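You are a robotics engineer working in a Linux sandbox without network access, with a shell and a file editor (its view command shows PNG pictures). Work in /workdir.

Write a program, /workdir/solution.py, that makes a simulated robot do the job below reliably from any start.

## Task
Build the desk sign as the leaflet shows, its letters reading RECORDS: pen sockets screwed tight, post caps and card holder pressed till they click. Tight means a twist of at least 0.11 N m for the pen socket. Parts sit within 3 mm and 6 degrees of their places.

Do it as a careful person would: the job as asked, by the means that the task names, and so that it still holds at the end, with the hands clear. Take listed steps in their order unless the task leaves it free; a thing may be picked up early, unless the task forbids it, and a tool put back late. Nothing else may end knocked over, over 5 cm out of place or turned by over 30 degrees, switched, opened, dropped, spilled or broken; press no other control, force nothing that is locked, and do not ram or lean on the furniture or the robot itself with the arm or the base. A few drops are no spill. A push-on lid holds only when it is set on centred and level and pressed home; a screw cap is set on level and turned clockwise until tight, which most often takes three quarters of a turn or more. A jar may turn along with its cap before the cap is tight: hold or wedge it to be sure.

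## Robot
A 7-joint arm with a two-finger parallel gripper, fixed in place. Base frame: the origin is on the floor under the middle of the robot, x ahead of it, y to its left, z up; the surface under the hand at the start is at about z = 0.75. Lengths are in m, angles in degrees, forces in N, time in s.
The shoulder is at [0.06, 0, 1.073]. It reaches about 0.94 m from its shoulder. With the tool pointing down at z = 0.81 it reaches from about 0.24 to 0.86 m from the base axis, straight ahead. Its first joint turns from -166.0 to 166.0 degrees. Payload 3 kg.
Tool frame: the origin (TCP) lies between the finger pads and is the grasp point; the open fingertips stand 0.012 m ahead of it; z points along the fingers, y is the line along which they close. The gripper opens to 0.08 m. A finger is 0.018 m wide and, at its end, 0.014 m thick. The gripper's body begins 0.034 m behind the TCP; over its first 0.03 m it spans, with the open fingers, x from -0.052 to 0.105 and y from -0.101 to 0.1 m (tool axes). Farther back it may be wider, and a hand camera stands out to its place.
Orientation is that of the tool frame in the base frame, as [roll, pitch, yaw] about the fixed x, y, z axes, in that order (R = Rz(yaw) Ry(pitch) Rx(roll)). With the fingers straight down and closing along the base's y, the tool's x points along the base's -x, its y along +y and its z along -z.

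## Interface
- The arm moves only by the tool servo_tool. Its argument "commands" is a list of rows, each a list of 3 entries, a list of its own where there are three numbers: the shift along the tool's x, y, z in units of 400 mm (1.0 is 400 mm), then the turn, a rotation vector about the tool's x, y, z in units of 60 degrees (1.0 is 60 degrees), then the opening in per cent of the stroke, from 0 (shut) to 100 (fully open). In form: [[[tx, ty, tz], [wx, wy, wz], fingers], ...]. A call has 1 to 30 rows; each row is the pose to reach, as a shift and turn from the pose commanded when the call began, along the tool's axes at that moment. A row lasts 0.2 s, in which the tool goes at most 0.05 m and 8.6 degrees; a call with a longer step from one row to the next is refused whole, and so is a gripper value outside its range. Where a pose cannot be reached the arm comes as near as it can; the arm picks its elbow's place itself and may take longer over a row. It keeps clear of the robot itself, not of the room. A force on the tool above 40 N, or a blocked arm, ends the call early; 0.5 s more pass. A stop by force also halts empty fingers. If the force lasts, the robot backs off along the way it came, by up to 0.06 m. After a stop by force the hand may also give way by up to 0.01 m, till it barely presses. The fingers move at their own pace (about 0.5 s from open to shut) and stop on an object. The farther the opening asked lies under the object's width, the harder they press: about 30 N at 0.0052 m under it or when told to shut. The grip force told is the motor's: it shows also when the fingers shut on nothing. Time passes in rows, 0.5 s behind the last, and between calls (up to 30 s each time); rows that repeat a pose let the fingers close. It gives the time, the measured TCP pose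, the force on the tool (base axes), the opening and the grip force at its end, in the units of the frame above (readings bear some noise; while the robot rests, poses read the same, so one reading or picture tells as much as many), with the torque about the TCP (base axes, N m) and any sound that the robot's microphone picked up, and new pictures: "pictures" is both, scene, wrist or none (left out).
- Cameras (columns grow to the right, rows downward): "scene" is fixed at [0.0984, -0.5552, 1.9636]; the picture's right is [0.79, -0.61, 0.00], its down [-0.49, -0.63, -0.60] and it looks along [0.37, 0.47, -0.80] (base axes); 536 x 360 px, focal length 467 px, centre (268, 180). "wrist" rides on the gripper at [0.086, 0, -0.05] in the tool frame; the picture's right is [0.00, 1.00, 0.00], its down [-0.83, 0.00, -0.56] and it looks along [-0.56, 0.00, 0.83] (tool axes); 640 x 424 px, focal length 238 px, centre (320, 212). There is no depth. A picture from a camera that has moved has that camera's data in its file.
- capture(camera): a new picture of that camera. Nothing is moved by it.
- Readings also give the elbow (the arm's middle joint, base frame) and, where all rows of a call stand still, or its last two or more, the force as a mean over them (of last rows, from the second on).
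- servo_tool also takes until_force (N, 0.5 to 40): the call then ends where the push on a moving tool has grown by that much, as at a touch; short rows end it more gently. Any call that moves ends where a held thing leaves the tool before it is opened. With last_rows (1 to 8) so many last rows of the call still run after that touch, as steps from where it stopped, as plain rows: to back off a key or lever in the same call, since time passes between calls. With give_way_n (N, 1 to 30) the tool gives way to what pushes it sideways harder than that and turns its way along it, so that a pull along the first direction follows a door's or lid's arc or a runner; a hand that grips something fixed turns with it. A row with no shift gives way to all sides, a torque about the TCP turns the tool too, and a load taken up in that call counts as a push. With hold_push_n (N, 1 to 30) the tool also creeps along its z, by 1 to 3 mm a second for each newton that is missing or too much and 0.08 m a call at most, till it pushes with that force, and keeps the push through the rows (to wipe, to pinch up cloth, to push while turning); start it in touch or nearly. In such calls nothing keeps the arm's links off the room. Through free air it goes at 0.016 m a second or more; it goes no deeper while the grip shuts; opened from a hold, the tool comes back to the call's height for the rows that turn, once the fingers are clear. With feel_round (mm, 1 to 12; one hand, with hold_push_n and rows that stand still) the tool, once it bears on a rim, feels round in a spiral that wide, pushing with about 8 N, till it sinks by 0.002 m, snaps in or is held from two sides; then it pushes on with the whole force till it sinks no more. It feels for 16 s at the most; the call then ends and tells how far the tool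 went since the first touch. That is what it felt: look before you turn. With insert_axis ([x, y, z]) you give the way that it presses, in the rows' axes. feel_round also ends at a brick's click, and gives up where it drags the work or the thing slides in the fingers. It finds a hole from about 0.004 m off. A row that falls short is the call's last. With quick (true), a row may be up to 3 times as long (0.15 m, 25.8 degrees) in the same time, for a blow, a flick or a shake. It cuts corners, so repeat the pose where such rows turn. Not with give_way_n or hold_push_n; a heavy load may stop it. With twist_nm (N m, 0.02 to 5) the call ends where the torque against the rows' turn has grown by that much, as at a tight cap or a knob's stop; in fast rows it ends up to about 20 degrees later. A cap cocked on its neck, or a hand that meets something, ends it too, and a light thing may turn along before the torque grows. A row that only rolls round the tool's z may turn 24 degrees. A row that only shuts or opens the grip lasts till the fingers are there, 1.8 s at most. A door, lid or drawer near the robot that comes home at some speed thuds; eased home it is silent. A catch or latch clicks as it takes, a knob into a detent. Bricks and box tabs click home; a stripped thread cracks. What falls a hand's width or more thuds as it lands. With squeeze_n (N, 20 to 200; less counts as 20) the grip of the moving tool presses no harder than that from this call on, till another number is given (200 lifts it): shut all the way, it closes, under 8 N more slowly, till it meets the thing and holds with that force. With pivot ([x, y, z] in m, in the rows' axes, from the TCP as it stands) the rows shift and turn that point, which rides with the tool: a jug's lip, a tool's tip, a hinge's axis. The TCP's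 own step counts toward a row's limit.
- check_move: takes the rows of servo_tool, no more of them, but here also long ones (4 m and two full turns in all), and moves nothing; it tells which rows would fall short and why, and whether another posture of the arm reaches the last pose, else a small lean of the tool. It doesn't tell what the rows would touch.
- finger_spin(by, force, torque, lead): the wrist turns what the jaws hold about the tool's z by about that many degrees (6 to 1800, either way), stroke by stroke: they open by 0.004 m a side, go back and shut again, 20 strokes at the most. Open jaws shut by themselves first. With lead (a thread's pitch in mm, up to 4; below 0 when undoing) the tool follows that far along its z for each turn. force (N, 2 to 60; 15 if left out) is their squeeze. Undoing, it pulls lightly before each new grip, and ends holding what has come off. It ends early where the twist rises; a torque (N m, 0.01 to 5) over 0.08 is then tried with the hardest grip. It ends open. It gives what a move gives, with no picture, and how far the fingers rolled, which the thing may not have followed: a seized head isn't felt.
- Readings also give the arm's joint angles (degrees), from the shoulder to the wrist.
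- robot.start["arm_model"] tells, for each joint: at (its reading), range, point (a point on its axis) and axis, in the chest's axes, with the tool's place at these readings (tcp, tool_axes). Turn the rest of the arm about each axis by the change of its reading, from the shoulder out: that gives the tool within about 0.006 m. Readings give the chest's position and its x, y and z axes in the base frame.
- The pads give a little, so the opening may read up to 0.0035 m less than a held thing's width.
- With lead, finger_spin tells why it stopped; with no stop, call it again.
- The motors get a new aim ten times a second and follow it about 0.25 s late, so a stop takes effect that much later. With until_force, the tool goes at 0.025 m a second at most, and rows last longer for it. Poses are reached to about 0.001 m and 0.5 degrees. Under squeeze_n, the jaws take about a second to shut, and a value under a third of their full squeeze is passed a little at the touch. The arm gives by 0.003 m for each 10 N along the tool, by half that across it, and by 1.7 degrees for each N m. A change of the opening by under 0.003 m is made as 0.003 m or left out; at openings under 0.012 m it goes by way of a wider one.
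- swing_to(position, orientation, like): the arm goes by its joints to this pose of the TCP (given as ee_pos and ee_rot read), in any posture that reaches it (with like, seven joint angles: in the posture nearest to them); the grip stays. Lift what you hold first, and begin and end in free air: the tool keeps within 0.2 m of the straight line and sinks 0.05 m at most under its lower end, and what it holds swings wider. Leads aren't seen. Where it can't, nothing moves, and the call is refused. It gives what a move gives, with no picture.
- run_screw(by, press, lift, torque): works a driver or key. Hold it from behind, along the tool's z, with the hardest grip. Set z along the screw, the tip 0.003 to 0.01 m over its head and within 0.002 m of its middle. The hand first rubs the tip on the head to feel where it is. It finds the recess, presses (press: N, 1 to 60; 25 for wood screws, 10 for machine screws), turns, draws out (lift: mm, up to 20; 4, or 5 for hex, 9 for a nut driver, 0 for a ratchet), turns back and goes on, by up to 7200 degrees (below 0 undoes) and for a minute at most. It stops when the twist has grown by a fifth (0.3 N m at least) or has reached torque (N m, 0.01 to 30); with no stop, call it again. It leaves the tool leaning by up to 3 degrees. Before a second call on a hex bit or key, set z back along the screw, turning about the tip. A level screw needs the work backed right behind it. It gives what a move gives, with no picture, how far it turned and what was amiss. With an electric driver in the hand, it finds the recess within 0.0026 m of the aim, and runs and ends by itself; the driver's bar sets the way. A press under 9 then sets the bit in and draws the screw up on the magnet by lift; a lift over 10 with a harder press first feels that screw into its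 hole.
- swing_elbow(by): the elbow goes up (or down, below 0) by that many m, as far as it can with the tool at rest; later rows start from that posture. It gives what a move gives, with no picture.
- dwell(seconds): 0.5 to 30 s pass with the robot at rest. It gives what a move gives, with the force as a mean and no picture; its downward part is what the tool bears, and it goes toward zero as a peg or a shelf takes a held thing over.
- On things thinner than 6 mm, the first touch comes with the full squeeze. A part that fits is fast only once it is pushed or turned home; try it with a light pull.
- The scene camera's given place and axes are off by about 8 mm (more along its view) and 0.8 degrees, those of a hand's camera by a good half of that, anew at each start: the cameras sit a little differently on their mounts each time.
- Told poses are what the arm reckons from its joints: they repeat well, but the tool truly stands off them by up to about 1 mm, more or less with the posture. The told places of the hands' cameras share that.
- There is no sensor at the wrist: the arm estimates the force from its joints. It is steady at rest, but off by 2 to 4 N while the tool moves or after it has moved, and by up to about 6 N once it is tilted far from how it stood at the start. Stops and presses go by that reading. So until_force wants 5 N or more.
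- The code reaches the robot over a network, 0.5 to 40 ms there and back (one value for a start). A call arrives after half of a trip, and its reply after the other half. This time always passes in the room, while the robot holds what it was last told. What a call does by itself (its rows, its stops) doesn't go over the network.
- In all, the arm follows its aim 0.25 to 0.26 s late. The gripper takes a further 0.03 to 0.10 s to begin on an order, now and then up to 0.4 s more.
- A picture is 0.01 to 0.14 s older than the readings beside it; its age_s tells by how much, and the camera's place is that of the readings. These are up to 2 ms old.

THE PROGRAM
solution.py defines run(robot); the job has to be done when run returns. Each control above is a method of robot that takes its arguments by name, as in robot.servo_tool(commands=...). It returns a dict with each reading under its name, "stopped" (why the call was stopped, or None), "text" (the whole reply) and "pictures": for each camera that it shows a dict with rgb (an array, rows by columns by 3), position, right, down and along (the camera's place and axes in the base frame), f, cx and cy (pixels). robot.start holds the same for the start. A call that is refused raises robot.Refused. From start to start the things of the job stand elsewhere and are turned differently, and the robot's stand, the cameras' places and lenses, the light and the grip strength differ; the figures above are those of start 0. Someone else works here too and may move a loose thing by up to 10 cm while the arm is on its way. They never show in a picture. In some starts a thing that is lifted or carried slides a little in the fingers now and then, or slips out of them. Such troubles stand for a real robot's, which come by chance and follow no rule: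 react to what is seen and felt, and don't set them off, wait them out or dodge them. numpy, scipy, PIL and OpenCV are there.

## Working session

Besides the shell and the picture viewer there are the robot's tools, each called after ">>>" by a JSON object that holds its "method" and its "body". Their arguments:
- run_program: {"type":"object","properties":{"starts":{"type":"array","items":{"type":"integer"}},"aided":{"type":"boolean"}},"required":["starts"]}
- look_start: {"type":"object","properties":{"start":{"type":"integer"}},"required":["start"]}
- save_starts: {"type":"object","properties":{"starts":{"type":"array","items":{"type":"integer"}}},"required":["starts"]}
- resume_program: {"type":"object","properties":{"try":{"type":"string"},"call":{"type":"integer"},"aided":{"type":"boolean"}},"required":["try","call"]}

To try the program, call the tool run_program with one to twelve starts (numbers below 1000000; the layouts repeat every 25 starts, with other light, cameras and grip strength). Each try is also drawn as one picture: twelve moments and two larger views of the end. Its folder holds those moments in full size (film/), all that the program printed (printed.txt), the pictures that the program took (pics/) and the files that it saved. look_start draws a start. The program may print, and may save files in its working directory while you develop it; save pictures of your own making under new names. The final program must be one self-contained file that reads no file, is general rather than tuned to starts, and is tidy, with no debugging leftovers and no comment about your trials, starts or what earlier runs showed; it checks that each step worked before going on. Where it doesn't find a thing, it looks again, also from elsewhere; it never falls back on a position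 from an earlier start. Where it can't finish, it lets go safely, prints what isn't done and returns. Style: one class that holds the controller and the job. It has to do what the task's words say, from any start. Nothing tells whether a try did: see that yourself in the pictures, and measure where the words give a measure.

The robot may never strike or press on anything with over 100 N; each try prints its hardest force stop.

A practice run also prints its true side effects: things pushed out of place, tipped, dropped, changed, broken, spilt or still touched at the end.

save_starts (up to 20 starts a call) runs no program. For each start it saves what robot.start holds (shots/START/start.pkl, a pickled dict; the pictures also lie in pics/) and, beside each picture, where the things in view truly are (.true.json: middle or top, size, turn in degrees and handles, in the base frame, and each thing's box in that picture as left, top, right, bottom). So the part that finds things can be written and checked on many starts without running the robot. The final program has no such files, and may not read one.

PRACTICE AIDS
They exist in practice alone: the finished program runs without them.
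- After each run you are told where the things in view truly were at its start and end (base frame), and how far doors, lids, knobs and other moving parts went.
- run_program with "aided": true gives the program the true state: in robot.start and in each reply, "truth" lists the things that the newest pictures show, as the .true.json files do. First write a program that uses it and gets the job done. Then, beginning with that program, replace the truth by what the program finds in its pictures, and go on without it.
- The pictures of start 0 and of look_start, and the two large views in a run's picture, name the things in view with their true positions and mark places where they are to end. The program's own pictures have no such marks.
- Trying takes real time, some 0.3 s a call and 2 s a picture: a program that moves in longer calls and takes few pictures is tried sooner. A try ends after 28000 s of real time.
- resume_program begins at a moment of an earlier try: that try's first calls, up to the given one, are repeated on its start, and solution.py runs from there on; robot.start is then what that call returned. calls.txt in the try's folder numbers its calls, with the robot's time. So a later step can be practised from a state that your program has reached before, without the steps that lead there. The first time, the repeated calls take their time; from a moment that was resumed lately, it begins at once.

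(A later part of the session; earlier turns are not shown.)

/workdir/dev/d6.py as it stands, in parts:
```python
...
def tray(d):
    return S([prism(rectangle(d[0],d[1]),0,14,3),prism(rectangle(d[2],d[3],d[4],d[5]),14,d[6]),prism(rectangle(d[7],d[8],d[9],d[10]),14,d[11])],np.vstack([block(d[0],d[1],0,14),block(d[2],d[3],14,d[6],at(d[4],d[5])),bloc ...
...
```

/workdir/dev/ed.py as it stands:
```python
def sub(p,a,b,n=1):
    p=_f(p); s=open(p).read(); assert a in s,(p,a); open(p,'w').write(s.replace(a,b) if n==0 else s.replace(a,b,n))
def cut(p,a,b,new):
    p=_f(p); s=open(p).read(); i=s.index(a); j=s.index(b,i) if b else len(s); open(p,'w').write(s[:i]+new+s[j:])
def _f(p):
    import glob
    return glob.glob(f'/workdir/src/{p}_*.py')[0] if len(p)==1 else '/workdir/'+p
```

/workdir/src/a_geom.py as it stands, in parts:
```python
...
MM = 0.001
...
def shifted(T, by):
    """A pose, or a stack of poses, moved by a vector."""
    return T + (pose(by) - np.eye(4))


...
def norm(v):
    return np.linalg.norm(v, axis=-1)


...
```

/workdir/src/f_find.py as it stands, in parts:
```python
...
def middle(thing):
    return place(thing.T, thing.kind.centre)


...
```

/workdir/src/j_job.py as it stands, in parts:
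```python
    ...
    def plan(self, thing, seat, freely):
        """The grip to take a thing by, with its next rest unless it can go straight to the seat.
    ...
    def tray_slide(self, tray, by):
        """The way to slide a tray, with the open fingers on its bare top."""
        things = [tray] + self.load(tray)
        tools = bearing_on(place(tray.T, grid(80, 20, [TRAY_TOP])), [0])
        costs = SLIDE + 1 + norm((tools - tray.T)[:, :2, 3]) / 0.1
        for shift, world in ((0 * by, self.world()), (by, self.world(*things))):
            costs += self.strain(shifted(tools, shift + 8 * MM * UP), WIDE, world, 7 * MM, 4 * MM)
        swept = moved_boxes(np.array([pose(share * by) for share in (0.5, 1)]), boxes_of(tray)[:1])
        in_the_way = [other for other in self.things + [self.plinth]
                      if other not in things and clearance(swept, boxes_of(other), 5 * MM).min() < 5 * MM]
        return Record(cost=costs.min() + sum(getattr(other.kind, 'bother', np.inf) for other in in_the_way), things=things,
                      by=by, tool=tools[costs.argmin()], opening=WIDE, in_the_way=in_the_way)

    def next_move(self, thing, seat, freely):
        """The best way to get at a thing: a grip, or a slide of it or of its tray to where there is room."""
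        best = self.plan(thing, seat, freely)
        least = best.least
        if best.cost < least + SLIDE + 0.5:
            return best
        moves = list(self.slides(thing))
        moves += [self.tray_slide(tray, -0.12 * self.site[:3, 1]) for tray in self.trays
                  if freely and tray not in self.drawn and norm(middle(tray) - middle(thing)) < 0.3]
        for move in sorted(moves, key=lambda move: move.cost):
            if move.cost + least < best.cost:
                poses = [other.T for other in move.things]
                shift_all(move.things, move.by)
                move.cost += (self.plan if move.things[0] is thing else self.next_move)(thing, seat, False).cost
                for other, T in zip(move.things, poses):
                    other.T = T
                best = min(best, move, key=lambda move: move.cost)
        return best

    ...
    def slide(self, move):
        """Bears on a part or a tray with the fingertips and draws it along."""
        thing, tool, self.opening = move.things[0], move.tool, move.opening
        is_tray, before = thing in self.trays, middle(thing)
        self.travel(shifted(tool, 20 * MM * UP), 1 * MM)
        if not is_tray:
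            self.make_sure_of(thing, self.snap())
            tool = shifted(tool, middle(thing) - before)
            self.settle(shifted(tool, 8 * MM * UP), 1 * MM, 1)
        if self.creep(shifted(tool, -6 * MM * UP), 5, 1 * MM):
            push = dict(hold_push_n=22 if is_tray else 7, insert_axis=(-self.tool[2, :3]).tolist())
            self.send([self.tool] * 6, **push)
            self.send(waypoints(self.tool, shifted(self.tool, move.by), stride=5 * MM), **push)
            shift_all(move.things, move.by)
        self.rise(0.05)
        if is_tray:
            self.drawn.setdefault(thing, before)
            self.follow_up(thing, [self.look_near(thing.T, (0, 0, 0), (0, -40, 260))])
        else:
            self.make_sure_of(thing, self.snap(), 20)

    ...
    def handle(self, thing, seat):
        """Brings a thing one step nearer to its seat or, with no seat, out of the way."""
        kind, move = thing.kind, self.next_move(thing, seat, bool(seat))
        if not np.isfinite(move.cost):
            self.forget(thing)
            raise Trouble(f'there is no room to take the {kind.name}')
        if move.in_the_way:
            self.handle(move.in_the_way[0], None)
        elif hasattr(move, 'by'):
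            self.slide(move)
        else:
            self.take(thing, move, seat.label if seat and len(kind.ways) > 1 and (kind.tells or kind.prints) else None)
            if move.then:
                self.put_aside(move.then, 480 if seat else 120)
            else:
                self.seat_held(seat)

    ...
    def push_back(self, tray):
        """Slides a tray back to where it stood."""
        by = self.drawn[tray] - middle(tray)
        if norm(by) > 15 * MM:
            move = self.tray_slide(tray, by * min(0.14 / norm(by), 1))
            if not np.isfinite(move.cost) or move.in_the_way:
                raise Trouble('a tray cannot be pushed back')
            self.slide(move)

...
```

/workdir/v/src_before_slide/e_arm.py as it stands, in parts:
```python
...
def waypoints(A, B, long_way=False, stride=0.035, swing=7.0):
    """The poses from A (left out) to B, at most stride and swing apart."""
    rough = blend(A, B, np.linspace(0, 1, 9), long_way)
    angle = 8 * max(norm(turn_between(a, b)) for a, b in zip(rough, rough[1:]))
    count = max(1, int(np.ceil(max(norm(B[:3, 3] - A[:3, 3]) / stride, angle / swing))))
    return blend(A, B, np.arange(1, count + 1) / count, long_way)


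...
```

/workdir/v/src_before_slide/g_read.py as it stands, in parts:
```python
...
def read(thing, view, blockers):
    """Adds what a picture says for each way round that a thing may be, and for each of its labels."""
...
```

```bash
cd /workdir; cat dev/hook.py dev/t9.py dev/t7.py dev/build.py dev/savestate.py dev/lg.sh; cat dev/t6.py | head -70
```

```text
import pickle, time, traceback, functools
LOG, EXTRA, STATE, EXPERIMENT, OFFSET = [], {'trace': [], 'states': {}}, None, None, 0
import io, base64
SHARED = {n: v for n, v in globals().items() if isinstance(v, Record) and n.isupper()}
SHARED.update({'SEAT%d' % k: v for k, v in enumerate(globals().get('SEATS', []))})
class Pick(pickle.Pickler):
    def persistent_id(s, o):
        if isinstance(o, Record): return next((n for n, v in SHARED.items() if v is o), None)
    def reducer_override(s, o):
        return NotImplemented
class Unpick(pickle.Unpickler):
    def persistent_load(s, n): return SHARED[n]
    def find_class(s, m, n): return Record if n == 'Record' else super().find_class(m, n)
import sys, types
sys.modules.setdefault('rec', types.ModuleType('rec')).Record = Record; Record.__module__ = 'rec'
def freeze(B):
    f = io.BytesIO(); Pick(f).dump({k: v for k, v in vars(B).items() if k not in ('robot', 'reply')}); return f.getvalue()
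import builtins
def log(*a): LOG.append(' '.join(map(str, a)))
def print(*a): log('PRINT', *a)
class Spy:
    def __init__(s, robot):
        s.robot, s.start, s.Refused, s.calls, s.pics = robot, robot.start, robot.Refused, [('skip', {}, {'pictures': {}})] * OFFSET, 0
    def __getattr__(s, name):
        def call(**k):
            r = getattr(s.robot, name)(**k)
            slim = {a: b for a, b in r.items() if a != 'pictures'}
            slim['pictures'] = {c: {a: b for a, b in p.items() if a != 'rgb'} for c, p in (r.get('pictures') or {}).items()}
            s.calls.append((name, k, slim))
            o = ' '.join('%s=%s' % (a[:9], b) for a, b in k.items() if a not in ('commands', 'camera', 'insert_axis', 'squeeze_n'))
            extra = {a: b for a, b in r.items() if a not in ('time_s', 'ee_pos', 'ee_rot', 'ft_force', 'torque', 'finger_gap', 'finger_force', 'joint angles', 'elbow', 'chest position', 'chest axes', 'text', 'pictures', 'stopped', 'truth') and not a.startswith(('joints allow', 'stopped in', 'mean force'))}
            if name not in ('capture', 'swing_elbow') and (o or extra or r.get('stopped')):
                log('     #%d' % len(s.calls), name[:6], o, 'z %.1f' % (r['ee_pos'][2] * 1000 - 750), 'F', r['ft_force'], 'gap %.1f' % (r['finger_gap'] * 1000), (r.get('stopped') or '').replace('stopped in ', '').replace('the force on the tool changed by as much as was asked', 'touch').split(';')[0], extra or '')
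            return r
        return call
def brief(T, P):
    U = inverse(P) @ T; e = Rotation.from_matrix(U[:3, :3]).as_euler('xyz', degrees=True)
    return '(%.1f %.1f %.1f | %.1f %.1f %.1f)' % (*U[:3, 3] / MM, *e)
def delta(A, B, c=np.zeros(3), axes=np.eye(3)):
    return '[%.1f %.1f %.1f | %.1f %.1f %.1f]' % (*(place(B, c) - place(A, c)) @ axes / MM, *turn_between(A, B) @ axes)
class Dev(SignBuilder):
    def keep(s): EXTRA['states'][len(s.robot.calls)] = freeze(s)
    def work_on(s, seat):
        s.keep(); log('STEP', s.n(), SEATS.index(seat), seat.kind.name, seat.label); return super().work_on(seat)
    def misfit(s, thing, seat):
        m = super().misfit(thing, seat)
        if m < 3: log('   misfit %.2f' % m)
        return m
    def forget(s, thing): log('  FORGET', s.n(), thing.kind.name, brief(thing.T, s.site)); super().forget(thing)
    def adopt(s, *a):
        k = len(s.things); super().adopt(*a)
        if EXTRA.get('surveyed') or STATE:
            for t in s.things[k:]: log('  FOUND', s.n(), t.kind.name, '%.2f' % t.score, brief(t.T, s.site))
    def bring_over(s, *a): s.keep(); log('  OVER', s.n()); r = s.goal = super().bring_over(*a); s.keep(); return r
    def n(s): return '#%d' % len(s.robot.calls)
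    def tr(s, name, T): EXTRA['trace'].append((len(s.robot.calls), name, T)); EXTRA.update(mount=s.mount, gains=s.gains, plinth=s.site)
    def survey(s):
        super().survey(); EXTRA['surveyed'] = 1; log('SURVEY', s.n(), 'plinth', np.round(s.site[:3, 3], 4), round(heading(s.site[:3, 0]), 2), ' '.join(f'{t.kind.name[-6:]}:{t.score:.2f}' for t in s.things), 'missing', [k.name for k in PARTS if s.missing(k)])
    def refit(s, thing, view, *a):
        T = thing.T
        try: return super().refit(thing, view, *a)
        finally: s.tr(thing.kind.name, thing.T); log('   refit', s.n(), thing.kind.name, '%.2f' % thing.score, brief(thing.T, s.site), delta(T, thing.T, thing.kind.centre, s.site[:3, :3]), np.round(np.sort(np.max(thing.evidence, 1))[::-1][:2], 1) if len(thing.evidence) > 1 else '')
    def check_hold(s, view):
        T = s.held.T; super().check_hold(view); s.tr(s.held.kind.name, s.held.T); log('   hold', s.n(), '%.2f' % s.held.score, delta(T, s.held.T, s.held.kind.centre, s.tool[:3, :3]))
    def seat_seen(s, seat, view):
        T = super().seat_seen(seat, view); log('   seat', delta(s.plinth.T @ seat.T, T, axes=s.site[:3, :3])); return T
    def take(s, thing, grip, label=None):
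        log('  TAKE', s.n(), thing.kind.name, label, brief(thing.T, s.site), 'tool', brief(thing.T @ grip.T, s.site), 'open %.0f cost %.1f' % (grip.opening / MM, grip.cost), 'rough' if grip.rough else 'aside' if grip.then else 'home', 'cpu %.0f' % time.process_time())
        super().take(thing, grip, label)
    def slide(s, m):
        log('  SLIDE', s.n(), 'tray' if m.things[0] in s.trays else m.things[0].kind.name, brief(m.things[0].T, s.site), 'by', np.round(m.by @ s.site[:3, :3] / MM), 'tool', brief(m.tool, s.site), 'cost %.1f' % m.cost); super().slide(m)
    def insert(s, seat, *a):
        r = super().insert(seat, *a); log('   inserted', s.n(), delta(s.goal, s.held.T, axes=s.site[:3, :3])); return r
    def follow_up(s, top, views, *a):
        T = top.T; m = super().follow_up(top, views, *a); s.tr('plinth', s.plinth.T); log('   follow', s.n(), 'plinth' if top is s.plinth else 'tray', '%.2f' % m, delta(T, top.T, axes=s.site[:3, :3])); return m
    def seek(s, kind):
        m = s.missing(kind); super().seek(kind)
        if m: log('  SEEK', s.n(), kind.name, m, '->', s.missing(kind))
def run(robot):
    spy = Spy(robot)
    try:
        if STATE:
            B = Dev.__new__(Dev); vars(B).update(Unpick(io.BytesIO(base64.b64decode(STATE))).load()); B.robot = spy
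            vars(B).pop('haze', 0); vars(B).setdefault('drawn', {})
            B.reply = robot.start
            (EXPERIMENT or Dev.build)(B)
        else: (EXPERIMENT or Dev.run)(Dev(spy))
    except BaseException as e:
        log(traceback.format_exc()[-1500:])
    finally:
        log('calls', len(spy.calls), 'cpu %.0f' % time.process_time())
        builtins.print('; '.join([l[:100].replace('PRINT ', '') for l, m in zip(LOG, [0] + LOG) if l.startswith(('PRINT', 'Traceb', 'calls'))][-6:]))
        open('log.txt', 'w').write('\n'.join(LOG) + '\n')
        if type(robot).__name__ != 'Replay': pickle.dump((robot.start, spy.calls, EXTRA), open('calls.pkl', 'wb'))
# offline walk through the plan of each layout
_n4=__name__; __name__='y'
exec(open('dev/t7.py').read()); __name__=_n4
ims=[]
for s in map(int,sys.argv[1:]):
    B=scene2(s); P=B.site; B.missing=lambda k:0
    for se in SEATS:
        k=se.kind; L=B.loose(k)[:1 if k is LETTER else 9]
        if not L: print(s,k.name,'missing'); continue
        t=min(L,key=lambda t:B.plan(t,se,False).cost)
        for rep in range(5):
            t0=time.time(); g=B.next_move(t,se,True); where='%4.0f %4.0f %3.0f'%tuple(place(inverse(P),middle(t))/MM); dt='%.0fs'%(time.time()-t0)
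            if not np.isfinite(g.cost):
                print(s,k.name,where,'NO ROOM',brief(t.T,P),dt,flush=True); im=topmap(B,middle(t),mark=t); cv2.putText(im,str(s),(2,14),0,.5,(255,0,255)); ims.append(im); break
            if g.in_the_way:
                o=g.in_the_way[0]; print(s,k.name,where,'clear',o.kind.name,'%.1f'%g.cost,'then %.1f'%B.next_move(o,None,False).cost,dt,flush=True)
                o.T=set_down(o.kind,o.T,B.free_spots(120)[0])
            elif hasattr(g,'by'):
                print(s,k.name,where,'slide','tray' if g.things[0] in B.trays else 'it',np.round(g.by@P[:3,:3]/MM)[:2],'tilt %.0f'%tilt_of(g.tool),'%.1f'%g.cost,dt,flush=True)
                shift_all(g.things,g.by); B.drawn[g.things[0]]=0
            else:
                if g.rough or rep or g.cost>g.least+5: print(s,k.name,where,'cost %.1f/%.1f open %.0f'%(g.cost,g.least,g.opening/MM),'rough' if g.rough else 'aside' if g.then else 'home','tilt %.0f'%tilt_of(t.T@g.T),dt,flush=True)
                break
        t.T=P@se.T; B.seated[se]=t
if ims: sheet(ims,4,'v/hard%s.png'%sys.argv[1])
# best possible margin of a straddling grip on the hard things, by kind of obstacle
_n2=__name__; __name__='y'
exec(open('dev/t6.py').read()); __name__=_n2
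def scene2(s):
    if os.path.exists(f'v/state{s}.pkl'):
        return thaw({'states':{0:open(f'v/state{s}.pkl','rb').read()}},0)
    return scene(s)
def tools_of(t,P):
    c=middle(t); R=(Rotation.from_euler('z',P[:,:1],degrees=True)*Rotation.from_euler('x',P[:,2:3],degrees=True)*Rotation.from_euler('y',180-P[:,1:2],degrees=True)).as_matrix()
    T=np.tile(np.eye(4),(len(P),1,1)); T[:,:3,:3]=R; T[:,:3,3]=c-np.einsum('nij,nj->ni',R,np.c_[P[:,3],0*P[:,3],P[:,4]]*MM); return T
def margins(B,t,P,groups):
    T=tools_of(t,P); ax=np.abs(T[:,:3,1]@t.T[:3,2]); op=np.minimum(48*ax+22*np.sqrt(1-ax**2),(22+30*ax)/np.sqrt(1-ax**2+1e-6))*MM+PLAY
    fb=moved_boxes(T,finger_boxes(op)); hb=moved_boxes(T,HAND_BODY); out={}
    for n,g in groups.items():
        out['f:'+n]=clearance(fb,g,.02)/MM+3; out['b:'+n]=clearance(hb,g,.02)/MM
    q,sp=postures(B.arm,T); w=forward(B.arm,q)[0]; out['ik']=np.where(sp>-90,sp,-10-norm((w-T)[:,:3,3])/MM)
    out['arm']=arm_clearance(B.arm,q,np.vstack(list(groups.values())))/MM
    return T,op,out
LO,HI=np.array([-999,-60,-20,-6,-4]),np.array([999,60,20,6,9])
def optimise(B,t,groups):
    r=np.random.default_rng(0); P=r.uniform([0,*LO[1:]],[360,*HI[1:]],(1500,5)); sc=np.array([20,12,8,4,4.])
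    for it in range(7):
        T,op,m=margins(B,t,P,groups); v=np.min(list(m.values()),0); o=np.argsort(-v)
        if it==6: break
        el=P[o[:60 if it<3 else 15]]; P=np.vstack([el,np.clip(el[r.integers(len(el),size=600)]+r.normal(size=(600,5))*sc*.65**it,LO,HI)])
    k=o[0]; return v[k],P[k],op[k],{n:round(float(x[k]),0) for n,x in m.items() if x[k]<v[k]+2.5}
if __name__=='__main__':
  for s in map(int,sys.argv[1:]):
    B=scene2(s)
    for t in B.loose(SOCKET):
        p=place(inverse(B.site),middle(t))/MM
        if p[1]<60 or abs(t.T[2,2])>.9: continue
        sur=moved_boxes(B.site,SURROUNDINGS); lf=[f for f in B.fixtures if f.kind is LEAFLET]
        G={'desk':sur[:1],'keep':sur[1:],'leaf':boxes_of(*lf),'tray':boxes_of(*B.trays,B.plinth)}
        a=heading((inverse(B.site)@t.T)[:3,2])%180; tr=inverse(B.site)@B.trays[1].T; L=inverse(B.site)@lf[0].T
        print(s,'at %.0f %.0f %.0f axis %.0f r %.3f'%(*p,a,norm(middle(t)[:2]-B.arm.points[0][:2])),'tray %.0f %.0f %.0f'%(*tr[:2,3]/MM,heading(tr[:3,0])),'leaf %.0f %.0f %.0f'%(*L[:2,3]/MM,heading(L[:3,0])))
        for name,more in (('bare',{}),('all',{o.kind.name+str(k):boxes_of(o) for k,o in enumerate(B.things) if o is not t and norm(middle(o)-middle(t))<.22})):
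            v,P,op,m=optimise(B,t,{**G,**more}); print('     %s %.1f yaw %.0f tilt %.0f lean %.0f open %.0f'%(name,v,wrap(P[0]-heading(B.site[:3,0])),P[1],P[2],op/MM),m,flush=True)
            if v<0: break
"""build.py [hook files...] [state=RUN:CALL]"""
import sys,glob,pickle,base64
s=''.join(open(f).read() for f in sorted(glob.glob('src/*.py')))
for h in sys.argv[1:]:
    if h.startswith('state='):
        run,n=h[6:].split(':'); d=glob.glob(f'runs/{run}*')[0]; X=pickle.load(open(d+'/calls.pkl','rb'))[2]
        s+='\nOFFSET = %d\n'%(int(n)+(263 if run.startswith('016') else 0))
        s+='\nSTATE = %r\n'%base64.b64encode(X['states'][int(n)]).decode()
    else: s+='\n'+open(h).read()
open('solution.py','w').write(s)
import sys,pickle,glob,re
for d in sorted(glob.glob('runs/0[1-9][0-9]_start*')):
    if int(d[5:8])<int(sys.argv[1]): continue
    try: X=pickle.load(open(d+'/calls.pkl','rb'))[2]
    except Exception as e: continue
    n=min(X.get('states',{}) or [0])
    if 30<n<80: open('v/state%d.pkl'%(int(d.split('start')[1])%25),'wb').write(X['states'][n]); print(d,n)
#!/bin/bash
# lg.sh RUN FROMPATTERN [lines] [width]
f=$(ls -d runs/$1 runs/$1* 2>/dev/null | head -1)/log.txt
awk -v p="$2" '$0~p{s=1} s' $f | grep -v "^  File\|^    [a-z(~]\|^        " | uniq | head -${3:-60} | cut -c1-${4:-170}
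import sys,time,pickle
exec(open('dev/off.py').read())
import types; M=types.SimpleNamespace(**globals()); exec(open('dev/fake.py').read())
import warnings; warnings.simplefilter('ignore')
def scene(s):
    B=SignBuilder(make(M,s)); c=pickle.load(open(f'v/things{s}.pkl','rb')); B.site=P=c['P']
    B.fixtures=[make_thing(k,T) for k,T in zip((PLINTH,LETTER_TRAY,FITTINGS_TRAY,LEAFLET),c['fx'])]; B.things=[make_thing(KIND[n],T,sc) for n,T,sc in c['things']]
    B.plinth,B.trays=B.fixtures[0],B.fixtures[1:3]
    return B
def topmap(B,c,half=130,size=320,mark=None,extra=()):
    im=np.full((size,size,3),255,np.uint8); c=place(inverse(B.site),c)/MM
    bx=[(b,(200,200,200)) for b in B.blockers(*B.things)]+[(b,(255,0,0) if t is mark else (0,0,0)) for t in B.things for b in boxes_of(t)]+[(b,(0,160,0)) for b in extra]
    for b,col in bx:
        p=place(inverse(B.site),corners(b[None]))/MM; q=((p[:,:2]-c[:2])*[1,-1]*size/2/half+size/2).astype(np.int32)
        cv2.polylines(im,[cv2.convexHull(q)],True,col,1)
    for t in B.things:
        p=place(inverse(B.site),middle(t))/MM; q=((p[:2]-c[:2])*[1,-1]*size/2/half+size/2).astype(int); cv2.putText(im,t.kind.name[-4:]+'%.0f'%((corners(boxes_of(t))[:,2].max()-.75)/MM),(int(q[0])-20,int(q[1])),0,.38,(0,0,255))
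    return im
if __name__=='__main__':
  ims=[]
  for s in map(int,sys.argv[1:]):
    B=scene(s); P=B.site
    for se in SEATS:
        k=se.kind; t0=time.time(); L=B.loose(k)[:1 if k is LETTER else 9]; opts=[(B.plan(t,se),t) for t in L]
        if not opts: print(s,k.name,'missing'); continue
        g,t=min(opts,key=lambda o:o[0].cost); where='%4.0f %4.0f %3.0f'%tuple(place(inverse(P),middle(t))/MM)
        if not np.isfinite(g.cost):
            print(s,k.name,where,'NO ROOM',brief(t.T,P),flush=True); im=topmap(B,middle(t),mark=t); cv2.putText(im,str(s),(2,14),0,.5,(255,0,255)); ims.append(im)
        elif g.rough or g.in_the_way or g.cost>(16 if k is SOCKET else 8):
            print(s,k.name,where,'cost %.1f open %.0f'%(g.cost,g.opening/MM),'rough' if g.rough else 'aside' if g.then else 'home',brief(t.T@g.T,P)[-20:],[o.kind.name for o in g.in_the_way],'%.0fs'%(time.time()-t0),flush=True)
            for j,o in enumerate(g.in_the_way): o.T=set_down(o.kind,o.T if o.kind.size[2]<.1 else SIDES[1],place(P,[.1*len([x for x in B.things if hasattr(x,'parked')])-.05,-.26,0])); o.parked=1
        t.T=P@se.T; B.seated[se]=t
  if ims: sheet(ims,4,'v/hard%s.png'%sys.argv[1])
```

```bash
cd /workdir; cat > /tmp/e.py <<'EOF'
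exec(open('dev/ed.py').read())
sub('j','''    def next_move(self, thing, seat, freely):
        """The best way to get at a thing: a grip, or a slide of it or of its tray to where there is room."""
''','''    def next_move(self, thing, seat, freely, trays=()):
        """The best way to get at a thing: a grip, or a slide of it or of one of the trays to make room."""
''')
sub('j','''        moves += [self.tray_slide(tray, -0.12 * self.site[:3, 1]) for tray in self.trays
                  if freely and tray not in self.drawn and norm(middle(tray) - middle(thing)) < 0.3]
''','''        moves += [self.tray_slide(tray, -by * self.site[:3, 1]) for tray in trays for by in (0.12, 0.17)
                  if tray not in self.drawn and norm(middle(tray) - middle(thing)) < 0.3]
''')
sub('j','''                move.cost += (self.plan if move.things[0] is thing else self.next_move)(thing, seat, False).cost
''','''                move.cost += (self.plan(thing, seat, False) if move.things[0] is thing else self.next_move(thing, seat, True)).cost
''')
sub('j','''costs = SLIDE + 1 + norm((tools - tray.T)[:, :2, 3]) / 0.1''','''costs = SLIDE + norm(by) / 0.1 + norm((tools - tray.T)[:, :2, 3]) / 0.1''')
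sub('j','''self.next_move(thing, seat, bool(seat))''','''self.next_move(thing, seat, bool(seat), self.trays * bool(seat))''')
sub('j','''waypoints(self.tool, shifted(self.tool, move.by), stride=5 * MM), **push)''','''waypoints(self.tool, shifted(self.tool, move.by), stride=6 * MM), **push)''')
sub('j','''min(0.14 / norm(by), 1)''','''min(0.175 / norm(by), 1)''')
sub('dev/t9.py','B.next_move(t,se,True)','B.next_move(t,se,True,B.trays)')
EOF
python /tmp/e.py; python dev/build.py dev/hook.py; export OMP_NUM_THREADS=1; (timeout 550 python dev/t9.py 11 15 > v/t9a.txt 2>&1 &) ; timeout 550 python dev/t9.py 18 19 > v/t9b.txt 2>&1; sleep 5; cat v/t9a.txt v/t9b.txt
```

```text
11 pen socket  279   15  24 cost 10.3/5.1 open 28 aside tilt 0 0s
11 pen socket  432   68  24 slide tray [  -0. -170.] tilt 0 28.2 3s
11 pen socket  432 -102  24 cost 21.0/5.0 open 60 rough tilt 35 1s
15 pen socket  322  204  10 slide tray [  -0. -120.] tilt 0 31.2 5s
15 pen socket  322  204  10 cost 25.0/5.0 open 58 rough tilt 37 1s
15 pen socket  223  197  11 NO ROOM (204.6 181.0 10.6 | 90.0 -0.0 131.3) 0s
18 pen socket  220   14  23 cost 10.3/5.0 open 28 aside tilt 0 0s
18 pen socket  420  179  11 slide tray [   0. -120.] tilt 0 28.1 4s
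18 pen socket  420  179  11 cost 21.3/5.0 open 61 rough tilt 35 1s
18 post cap -330  161   7 slide it [19.  6.] tilt 5 6.7 3s
18 post cap -311  166   7 cost 1.2/0.1 open 31 home tilt 0 0s
18 letter -426  177   8 cost 15.7/7.8 open 32 aside tilt 15 5s
19 pen socket  352   57  24 slide it [19. -7.] tilt 30 22.8 4s
19 pen socket  371   50  24 cost 16.8/5.0 open 54 aside tilt 15 1s
19 pen socket  233  190  11 clear inkpot 35.2 then 9.9 3s
19 pen socket  233  190  11 slide tray [   0. -120.] tilt 0 29.2 3s
19 pen socket  233  190  11 cost 23.0/5.0 open 29 rough tilt 19 0s
```

>>> {"method": "run_program", "body": {"starts": [0,2,4,12]}}

```text
start 0: the program ran to its end; ended at 1558 s after 785 calls; force stops 3, the hardest at 55 N; side effects: none; picture: runs/022_start0/film.png
truly, at the start (base frame, m): sign plinth middle [0.635, 0.06, 0.766], turned -90.0 degrees; letter block middle [0.565, 0.415, 0.78], turned -90.0 degrees; letter block middle [0.786, 0.411, 0.772], turned 80.0 degrees; letter block middle [0.565, 0.295, 0.78], turned -90.0 degrees; letter block middle [0.565, 0.475, 0.78], turned -90.0 degrees; letter block middle [0.63, 0.325, 0.78], turned -90.0 degrees; letter block middle [0.63, 0.445, 0.78], turned -90.0 degrees; letter block middle [0.416, 0.268, 0.772], turned -98.0 degrees; grooved post middle [0.698, 0.48, 0.802], turned -90.0 degrees; grooved post middle [0.698, 0.425, 0.802], turned -90.0 degrees; name plate middle [0.75, 0.385, 0.788], turned -90.0 degrees; red desk pen middle [0.734, -0.363, 0.834], turned -90.0 degrees; blue desk pen middle [0.735, -0.303, 0.834], turned -90.0 degrees; clip pot middle [0.642, -0.209, 0.781], turned -18.0 degrees; card pack middle [0.735, -0.2, 0.794], turned -90.0 degrees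; violet inkpot middle [0.604, -0.275, 0.791], turned -15.0 degrees
truly, at the end (base frame, m): sign plinth middle [0.63, 0.056, 0.766], turned -92.0 degrees; letter block middle [0.45, 0.418, 0.78], turned -90.0 degrees; letter block middle [0.786, 0.411, 0.772], turned 80.0 degrees; letter block middle [0.449, 0.298, 0.78], turned -90.0 degrees; letter block middle [0.514, 0.327, 0.78], turned -90.0 degrees; letter block middle [0.515, 0.447, 0.78], turned -90.0 degrees; letter block middle [0.455, 0.18, 0.772], turned -105.0 degrees; grooved post middle [0.685, -0.036, 0.802], turned 88.0 degrees; grooved post middle [0.662, 0.312, 0.772], turned 52.0 degrees; name plate middle [0.683, 0.056, 0.804], turned -89.0 degrees; red desk pen middle [0.741, -0.371, 0.834], turned -91.0 degrees; blue desk pen middle [0.742, -0.309, 0.834], turned -90.0 degrees; clip pot middle [0.645, -0.213, 0.781], turned -18.0 degrees; card pack middle [0.738, -0.204, 0.794], turned -90.0 degrees; violet inkpot middle [0.603, -0.279, 0.791], turned -12.0 degrees; post cap middle [0.685, -0.036, 0.845], turned 88.0 degrees
the card holder cannot be put down so; the card holder cannot be put down so; a tray cannot be pushed back; a tray cannot be pushed back; not done: card holder, inkpot, clip pot, card pack, letter R, letter E, letter C, letter O, le; calls 785 cpu 93

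start 2: the program ran to its end; ended at 895 s after 433 calls; force stops 0; side effects: none; picture: runs/022_start2/film.png
truly, at the start (base frame, m): sign plinth middle [0.644, -0.147, 0.766], turned -90.0 degrees; letter block middle [0.565, 0.215, 0.78], turned -90.0 degrees; letter block middle [0.63, 0.185, 0.78], turned -90.0 degrees; letter block middle [0.565, 0.095, 0.78], turned -90.0 degrees; letter block middle [0.565, 0.275, 0.78], turned -90.0 degrees; letter block middle [0.63, 0.125, 0.78], turned -90.0 degrees; letter block middle [0.63, 0.245, 0.78], turned -90.0 degrees; letter block middle [0.493, 0.136, 0.772], turned 44.0 degrees; grooved post middle [0.698, 0.28, 0.802], turned -90.0 degrees; grooved post middle [0.698, 0.225, 0.802], turned -90.0 degrees; name plate middle [0.75, 0.185, 0.788], turned -90.0 degrees; red desk pen middle [0.726, -0.561, 0.834], turned -87.0 degrees; blue desk pen middle [0.723, -0.501, 0.834], turned -87.0 degrees; clip pot middle [0.589, -0.552, 0.781], turned -159.0 degrees; card pack middle [0.717, -0.398, 0.794], turned -87.0 degrees; violet inkpot middle [0.551, -0.433, 0.791], turned 130.0 degrees
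truly, at the end (base frame, m): sign plinth middle [0.643, -0.146, 0.766], turned -90.0 degrees; letter block middle [0.565, 0.215, 0.78], turned -90.0 degrees; letter block middle [0.63, 0.185, 0.78], turned -90.0 degrees; letter block middle [0.565, 0.095, 0.78], turned -90.0 degrees; letter block middle [0.565, 0.275, 0.78], turned -90.0 degrees; letter block middle [0.63, 0.125, 0.78], turned -90.0 degrees; letter block middle [0.63, 0.245, 0.78], turned -90.0 degrees; letter block middle [0.493, 0.136, 0.772], turned 44.0 degrees; grooved post middle [0.699, 0.095, 0.808], turned -154.0 degrees; grooved post middle [0.701, -0.056, 0.802], turned -90.0 degrees; name plate middle [0.75, 0.185, 0.788], turned -90.0 degrees; red desk pen middle [0.724, -0.558, 0.834], turned -86.0 degrees; blue desk pen middle [0.72, -0.498, 0.834], turned -86.0 degrees; clip pot middle [0.582, -0.551, 0.781], turned -159.0 degrees; card pack middle [0.71, -0.396, 0.794], turned -87.0 degrees; violet inkpot middle [0.544, -0.432, 0.791], turned 130.0 degrees
no post is to be seen; no post is to be seen; no post is to be seen; no post is to be seen; not done: post, name plate, post cap, post cap, card holder, inkpot, clip pot, card pack, lett; calls 433 cpu 54

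start 4: the program ran to its end; ended at 972 s after 498 calls; force stops 0; side effects: none; picture: runs/022_start4/film.png
truly, at the start (base frame, m): sign plinth middle [0.585, 0.01, 0.766], turned -90.0 degrees; letter block middle [0.733, 0.29, 0.772], turned -140.0 degrees; letter block middle [0.581, 0.339, 0.78], turned -102.0 degrees; letter block middle [0.498, 0.265, 0.78], turned -102.0 degrees; letter block middle [0.536, 0.441, 0.78], turned -102.0 degrees; letter block middle [0.568, 0.28, 0.78], turned -102.0 degrees; letter block middle [0.593, 0.398, 0.78], turned -102.0 degrees; letter block middle [0.511, 0.323, 0.78], turned -102.0 degrees; grooved post middle [0.667, 0.418, 0.802], turned -102.0 degrees; grooved post middle [0.655, 0.364, 0.802], turned -102.0 degrees; name plate middle [0.698, 0.314, 0.788], turned -102.0 degrees; red desk pen middle [0.679, -0.409, 0.834], turned -92.0 degrees; blue desk pen middle [0.682, -0.349, 0.834], turned -92.0 degrees; clip pot middle [0.587, -0.401, 0.781], turned -67.0 degrees; card pack middle [0.686, -0.247, 0.794], turned -92.0 degrees; violet inkpot middle [0.489, -0.342, 0.791], turned 118.0 degrees
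truly, at the end (base frame, m): sign plinth middle [0.584, 0.009, 0.766], turned -90.0 degrees; letter block middle [0.733, 0.29, 0.772], turned -140.0 degrees; letter block middle [0.581, 0.339, 0.78], turned -102.0 degrees; letter block middle [0.498, 0.265, 0.78], turned -102.0 degrees; letter block middle [0.536, 0.441, 0.78], turned -102.0 degrees; letter block middle [0.568, 0.28, 0.78], turned -102.0 degrees; letter block middle [0.593, 0.398, 0.78], turned -102.0 degrees; letter block middle [0.511, 0.323, 0.78], turned -102.0 degrees; grooved post middle [0.642, 0.099, 0.802], turned -90.0 degrees; grooved post middle [0.641, -0.082, 0.802], turned 89.0 degrees; name plate middle [0.642, 0.008, 0.804], turned -90.0 degrees; red desk pen middle [0.679, -0.409, 0.834], turned -92.0 degrees; blue desk pen middle [0.682, -0.349, 0.834], turned -92.0 degrees; clip pot middle [0.587, -0.401, 0.781], turned -67.0 degrees; card pack middle [0.686, -0.247, 0.794], turned -92.0 degrees; violet inkpot middle [0.489, -0.342, 0.791], turned 118.0 degrees
the post cap cannot be put down so; the post cap cannot be put down so; the post cap cannot be put down so; the post cap cannot be put down so; not done: post cap, card holder, inkpot, clip pot, card pack, letter R, letter E, letter C, le; calls 498 cpu 142

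start 12: the program ran to its end; ended at 1329 s after 735 calls; force stops 0; side effects: none; picture: runs/022_start12/film.png
truly, at the start (base frame, m): sign plinth middle [0.685, -0.04, 0.766], turned -90.0 degrees; letter block middle [0.615, 0.315, 0.78], turned -90.0 degrees; letter block middle [0.68, 0.285, 0.78], turned -90.0 degrees; letter block middle [0.512, 0.195, 0.772], turned -127.0 degrees; letter block middle [0.615, 0.375, 0.78], turned -90.0 degrees; letter block middle [0.68, 0.225, 0.78], turned -90.0 degrees; letter block middle [0.68, 0.345, 0.78], turned -90.0 degrees; letter block middle [0.615, 0.255, 0.78], turned -90.0 degrees; grooved post middle [0.748, 0.38, 0.802], turned -90.0 degrees; grooved post middle [0.748, 0.325, 0.802], turned -90.0 degrees; name plate middle [0.8, 0.285, 0.788], turned -90.0 degrees; red desk pen middle [0.778, -0.455, 0.834], turned -86.0 degrees; blue desk pen middle [0.774, -0.395, 0.834], turned -86.0 degrees; clip pot middle [0.649, -0.267, 0.781], turned 25.0 degrees; card pack middle [0.767, -0.292, 0.794], turned -86.0 degrees; violet inkpot middle [0.607, -0.403, 0.791], turned -158.0 degrees
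truly, at the end (base frame, m): sign plinth middle [0.683, -0.038, 0.766], turned -91.0 degrees; letter block middle [0.622, -0.077, 0.786], turned -91.0 degrees; letter block middle [0.624, 0.043, 0.786], turned -91.0 degrees; letter block middle [0.623, 0.003, 0.786], turned -91.0 degrees; letter block middle [0.622, -0.037, 0.786], turned -91.0 degrees; letter block middle [0.624, 0.083, 0.786], turned -91.0 degrees; letter block middle [0.622, -0.117, 0.786], turned -91.0 degrees; letter block middle [0.621, -0.158, 0.786], turned -91.0 degrees; grooved post middle [0.742, 0.051, 0.802], turned -91.0 degrees; grooved post middle [0.739, -0.129, 0.802], turned 89.0 degrees; name plate middle [0.74, -0.04, 0.804], turned -91.0 degrees; red desk pen middle [0.676, -0.112, 0.854], turned -136.0 degrees; blue desk pen middle [0.78, -0.398, 0.834], turned -86.0 degrees; clip pot middle [0.679, 0.088, 0.783], turned 175.0 degrees; card pack middle [0.678, 0.013, 0.804], turned -91.0 degrees; violet inkpot middle [0.676, -0.058, 0.793], turned -90.0 degrees
no blue pen is to be seen; no blue pen is to be seen; no blue pen is to be seen; no blue pen is to be seen; not done: blue pen; calls 735 cpu 72
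```

```bash
cd /workdir; python dev/savestate.py 22; grep -n "STEP\|TAKE\|SLIDE\|PRINT\|FORGET\|FOUND\|SEEK\|SURVEY" runs/022_start0/log.txt | uniq -f1 | cut -c1-200 | head -90
```

```text
runs/022_start0 53
runs/022_start12 51
runs/022_start2 47
runs/022_start4 52
1:SURVEY #53 plinth [0.6343 0.0577 0.75  ] -90.27 letter:0.56 letter:0.55 ed pen:0.54 letter:0.50 letter:0.49 d pack:0.46 letter:0.45 post:0.44  plate:0.38 post:0.38 ue pen:0.31 letter:0.71 st cap:0.6
2:STEP #53 0 pen socket  
4:  SLIDE #56 tray (323.0 15.8 -0.0 | -0.0 -0.0 0.1) by [   0. -120.   -0.] tool (323.0 -4.2 26.0 | 180.0 -0.0 -59.7) cost 18.6
9:STEP #65 0 pen socket  
10:  TAKE #65 pen socket   (331.4 190.9 10.9 | -90.0 0.0 117.3) tool (311.0 178.1 18.6 | 180.0 15.0 -62.7) open 54 cost 12.1 aside cpu 35
17:STEP #83 0 pen socket  
18:  TAKE #83 pen socket   (-295.5 -230.6 10.9 | -90.0 15.0 55.8) tool (-326.9 -209.2 21.3 | -180.0 30.0 145.8) open 28 cost 6.9 aside cpu 36
26:STEP #103 0 pen socket  
27:  TAKE #103 pen socket   (-325.9 -226.7 0.0 | -0.0 -0.0 -29.7) tool (-325.9 -226.7 32.0 | 180.0 -0.0 -14.7) open 28 cost 0.1 home cpu 36
42:STEP #127 1 pen socket  
45:  TAKE #134 pen socket   (256.4 202.9 10.9 | 90.0 0.0 99.6) tool (280.6 203.8 22.5 | -165.0 -0.0 9.6) open 28 cost 13.3 aside cpu 38
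52:STEP #151 1 pen socket  
53:  TAKE #151 pen socket   (-341.1 -232.2 10.9 | 90.0 15.0 119.6) tool (-308.1 -213.4 21.3 | 180.0 30.0 29.6) open 28 cost 7.4 aside cpu 38
61:STEP #170 1 pen socket  
62:  TAKE #170 pen socket   (-324.9 -225.5 0.0 | -0.0 0.0 120.3) tool (-324.9 -225.5 32.0 | 180.0 -0.0 -14.7) open 28 cost 0.1 home cpu 39
77:STEP #193 2 post  
78:  TAKE #193 post   (-367.3 59.6 6.7 | 0.2 -0.6 3.5) tool (-368.0 59.3 67.7 | -179.8 -0.6 3.5) open 24 cost 0.1 home cpu 40
94:STEP #214 3 post  
96:  TAKE #216 post   (-423.6 61.1 8.0 | -0.0 0.0 -0.2) tool (-423.6 61.1 69.0 | 180.0 0.0 -0.2) open 24 cost 0.4 home cpu 41
134:PRINT the post does not go in
144:STEP #263 3 post  
148:  TAKE #266 post   (-306.7 -215.7 0.0 | 0.0 0.0 -150.5) tool (-306.7 -215.7 61.0 | 180.0 -0.0 29.5) open 24 cost 0.1 home cpu 42
179:STEP #288 4 name plate  
180:  TAKE #288 name plate None (-326.1 111.3 8.0 | -0.0 0.0 -0.2) tool (-305.1 111.3 42.0 | 180.0 0.0 -0.2) open 11 cost 0.3 home cpu 43
207:STEP #306 5 post cap  
211:  TAKE #309 post cap   (-220.0 29.6 14.0 | 0.0 0.0 165.5) tool (-220.0 29.6 29.0 | 180.0 0.0 75.5) open 31 cost 1.0 home cpu 43
235:STEP #327 6 post cap  
239:  TAKE #330 letter None (-209.7 -218.7 0.0 | 0.0 0.0 176.3) tool (-209.7 -218.7 22.0 | 180.0 -15.0 -3.7) open 22 cost 3.2 aside cpu 47
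255:STEP #345 6 post cap  
256:  SLIDE #345 tray (-325.3 12.8 0.0 | -0.0 0.0 0.1) by [   0. -120.   -0.] tool (-325.3 12.8 26.0 | 180.0 0.0 30.3) cost 22.3
266:STEP #354 6 post cap  
267:  TAKE #354 post cap   (-440.1 150.0 -0.0 | -0.0 0.0 100.5) tool (-439.2 142.9 18.1 | 177.7 -34.7 98.7) open 32 cost 16.1 rough cpu 52
285:STEP #371 6 post cap  
286:  TAKE #371 post cap   (-440.0 -259.5 -0.0 | -0.0 0.0 75.8) tool (-440.0 -259.5 15.0 | -180.0 -0.0 -104.2) open 31 cost 1.1 home cpu 52
337:PRINT the post cap does not go in
347:STEP #417 6 post cap  
348:  TAKE #417 post cap   (-481.2 -256.8 -0.0 | -0.0 0.0 59.3) tool (-481.2 -256.8 15.0 | -180.0 -0.0 -120.7) open 31 cost 1.0 home cpu 54
393:PRINT the post cap does not go in
403:STEP #458 6 post cap  
404:  TAKE #458 post cap   (-479.2 -261.6 0.0 | -0.0 0.0 58.5) tool (-479.2 -261.6 15.0 | -180.0 -0.0 -121.5) open 31 cost 1.0 home cpu 55
413:  FORGET #466 post cap (-479.3 -262.3 13.9 | -0.3 -0.0 58.8)
414:PRINT the post cap slipped out
417:STEP #468 6 post cap  
425:  FOUND #475 post cap 0.68 (-474.7 -262.8 0.0 | 0.0 0.0 144.5)
426:  SEEK #475 post cap 1 -> 0
427:  TAKE #475 post cap   (-474.7 -262.8 0.0 | 0.0 0.0 144.5) tool (-474.7 -262.8 15.0 | -180.0 -0.0 -125.5) open 31 cost 1.0 home cpu 62
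474:PRINT the post cap does not go in
484:STEP #518 6 post cap  
485:  TAKE #518 post cap   (-477.4 -260.8 0.0 | 0.0 0.0 -179.9) tool (-477.4 -260.8 15.0 | -180.0 -0.0 -89.9) open 31 cost 1.0 home cpu 64
513:STEP #537 7 card holder  
538:  FOUND #571 card holder 0.73 (404.8 -208.3 48.0 | 180.0 0.0 94.9)
539:  FOUND #571 inkpot 0.55 (336.6 -150.4 14.0 | 0.0 -0.0 -101.8)
540:  SEEK #571 card holder 1 -> 0
541:  TAKE #571 card holder None (404.8 -208.3 48.0 | 180.0 0.0 94.9) tool (404.8 -208.3 38.0 | -180.0 -0.0 -85.1) open 36 cost 19.3 aside cpu 74
560:STEP #589 7 card holder  
561:  TAKE #589 card holder None (-477.0 -259.8 34.0 | 180.0 0.0 74.7) tool (-478.6 -265.6 27.4 | -180.0 30.0 -105.3) open 36 cost 16.5 aside cpu 75
581:  FORGET #608 card holder (-16.8 -179.9 25.0 | -62.6 90.0 -62.3)
582:PRINT the card holder is not where it was
585:STEP #610 7 card holder  
593:  FOUND #617 card holder 0.67 (-0.1 -178.3 25.0 | 109.2 90.0 -69.5)
594:  SEEK #617 card holder 1 -> 0
595:  TAKE #617 card holder None (-0.1 -178.3 25.0 | 109.2 90.0 -69.5) tool (-20.2 -178.8 36.6 | 180.0 -15.0 1.3) open 36 cost 13.1 aside cpu 79
612:STEP #633 7 card holder  
613:  TAKE #633 card holder None (-13.4 -184.9 25.0 | -41.8 90.0 -28.0) tool (15.7 -177.7 35.4 | 180.0 30.0 13.8) open 36 cost 9.9 aside cpu 79
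631:STEP #650 7 card holder  
632:  TAKE #650 card holder None (-481.0 -260.2 -0.0 | -0.0 0.0 89.9) tool (-481.0 -260.2 25.0 | 180.0 -0.0 -0.1) open 56 cost 2.7 home cpu 80
644:  FORGET #660 card holder (-47.0 -8.2 80.3 | -0.2 -0.5 178.5)
645:PRINT the card holder slipped out
648:STEP #662 7 card holder  
656:  FOUND #669 card holder 0.57 (-63.1 10.6 39.0 | 90.0 0.0 -171.7)
657:  SEEK #669 card holder 1 -> 0
658:  TAKE #669 card holder None (-63.1 10.6 39.0 | 90.0 0.0 -171.7) tool (-64.6 17.3 51.5 | 174.6 -11.8 103.3) open 59 cost 15.4 rough cpu 84
667:PRINT the card holder cannot be put down so
679:STEP #688 7 card holder  
680:  TAKE #688 card holder None (492.8 -275.2 15.0 | 90.0 -0.0 -136.3) tool (481.1 -262.7 20.4 | 175.2 -2.7 -48.0) open 57 cost 13.8 rough cpu 85
691:PRINT the card holder cannot be put down so
700:STEP #706 7 card holder  
701:  TAKE #706 card holder None (488.1 -272.9 15.0 | 90.0 -0.0 -148.8) tool (479.4 -258.1 20.4 | 175.2 -2.7 -60.5) open 57 cost 13.8 rough cpu 86
710:PRINT the card holder cannot be put down so
719:STEP #722 7 card holder  
720:  TAKE #722 card holder None (488.1 -273.1 15.0 | 90.0 -0.0 -148.5) tool (479.4 -258.3 20.4 | 175.2 -2.7 -60.2) open 57 cost 13.8 rough cpu 87
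730:PRINT the card holder cannot be put down so
739:STEP #739 7 card holder  
740:  TAKE #739 card holder None (489.8 -273.4 15.0 | 90.0 -0.0 -150.0) tool (481.5 -258.4 20.4 | 175.2 -2.7 -61.7) open 57 cost 13.8 rough cpu 88
748:PRINT the card holder cannot be put down so
757:STEP #754 7 card holder  
758:  TAKE #754 card holder None (495.3 -275.1 15.0 | 90.0 -0.0 -150.0) tool (487.0 -260.1 20.4 | 175.2 -2.7 -61.7) open 57 cost 13.8 rough cpu 89
766:PRINT the card holder cannot be put down so
775:  SLIDE #769 tray (321.7 -101.9 -0.0 | -0.0 -0.0 -0.2) by [  1. 118.   0.] tool (361.7 -102.0 26.0 | -180.0 -0.0 -104.7) cost 6.6
786:PRINT a tray cannot be pushed back
```

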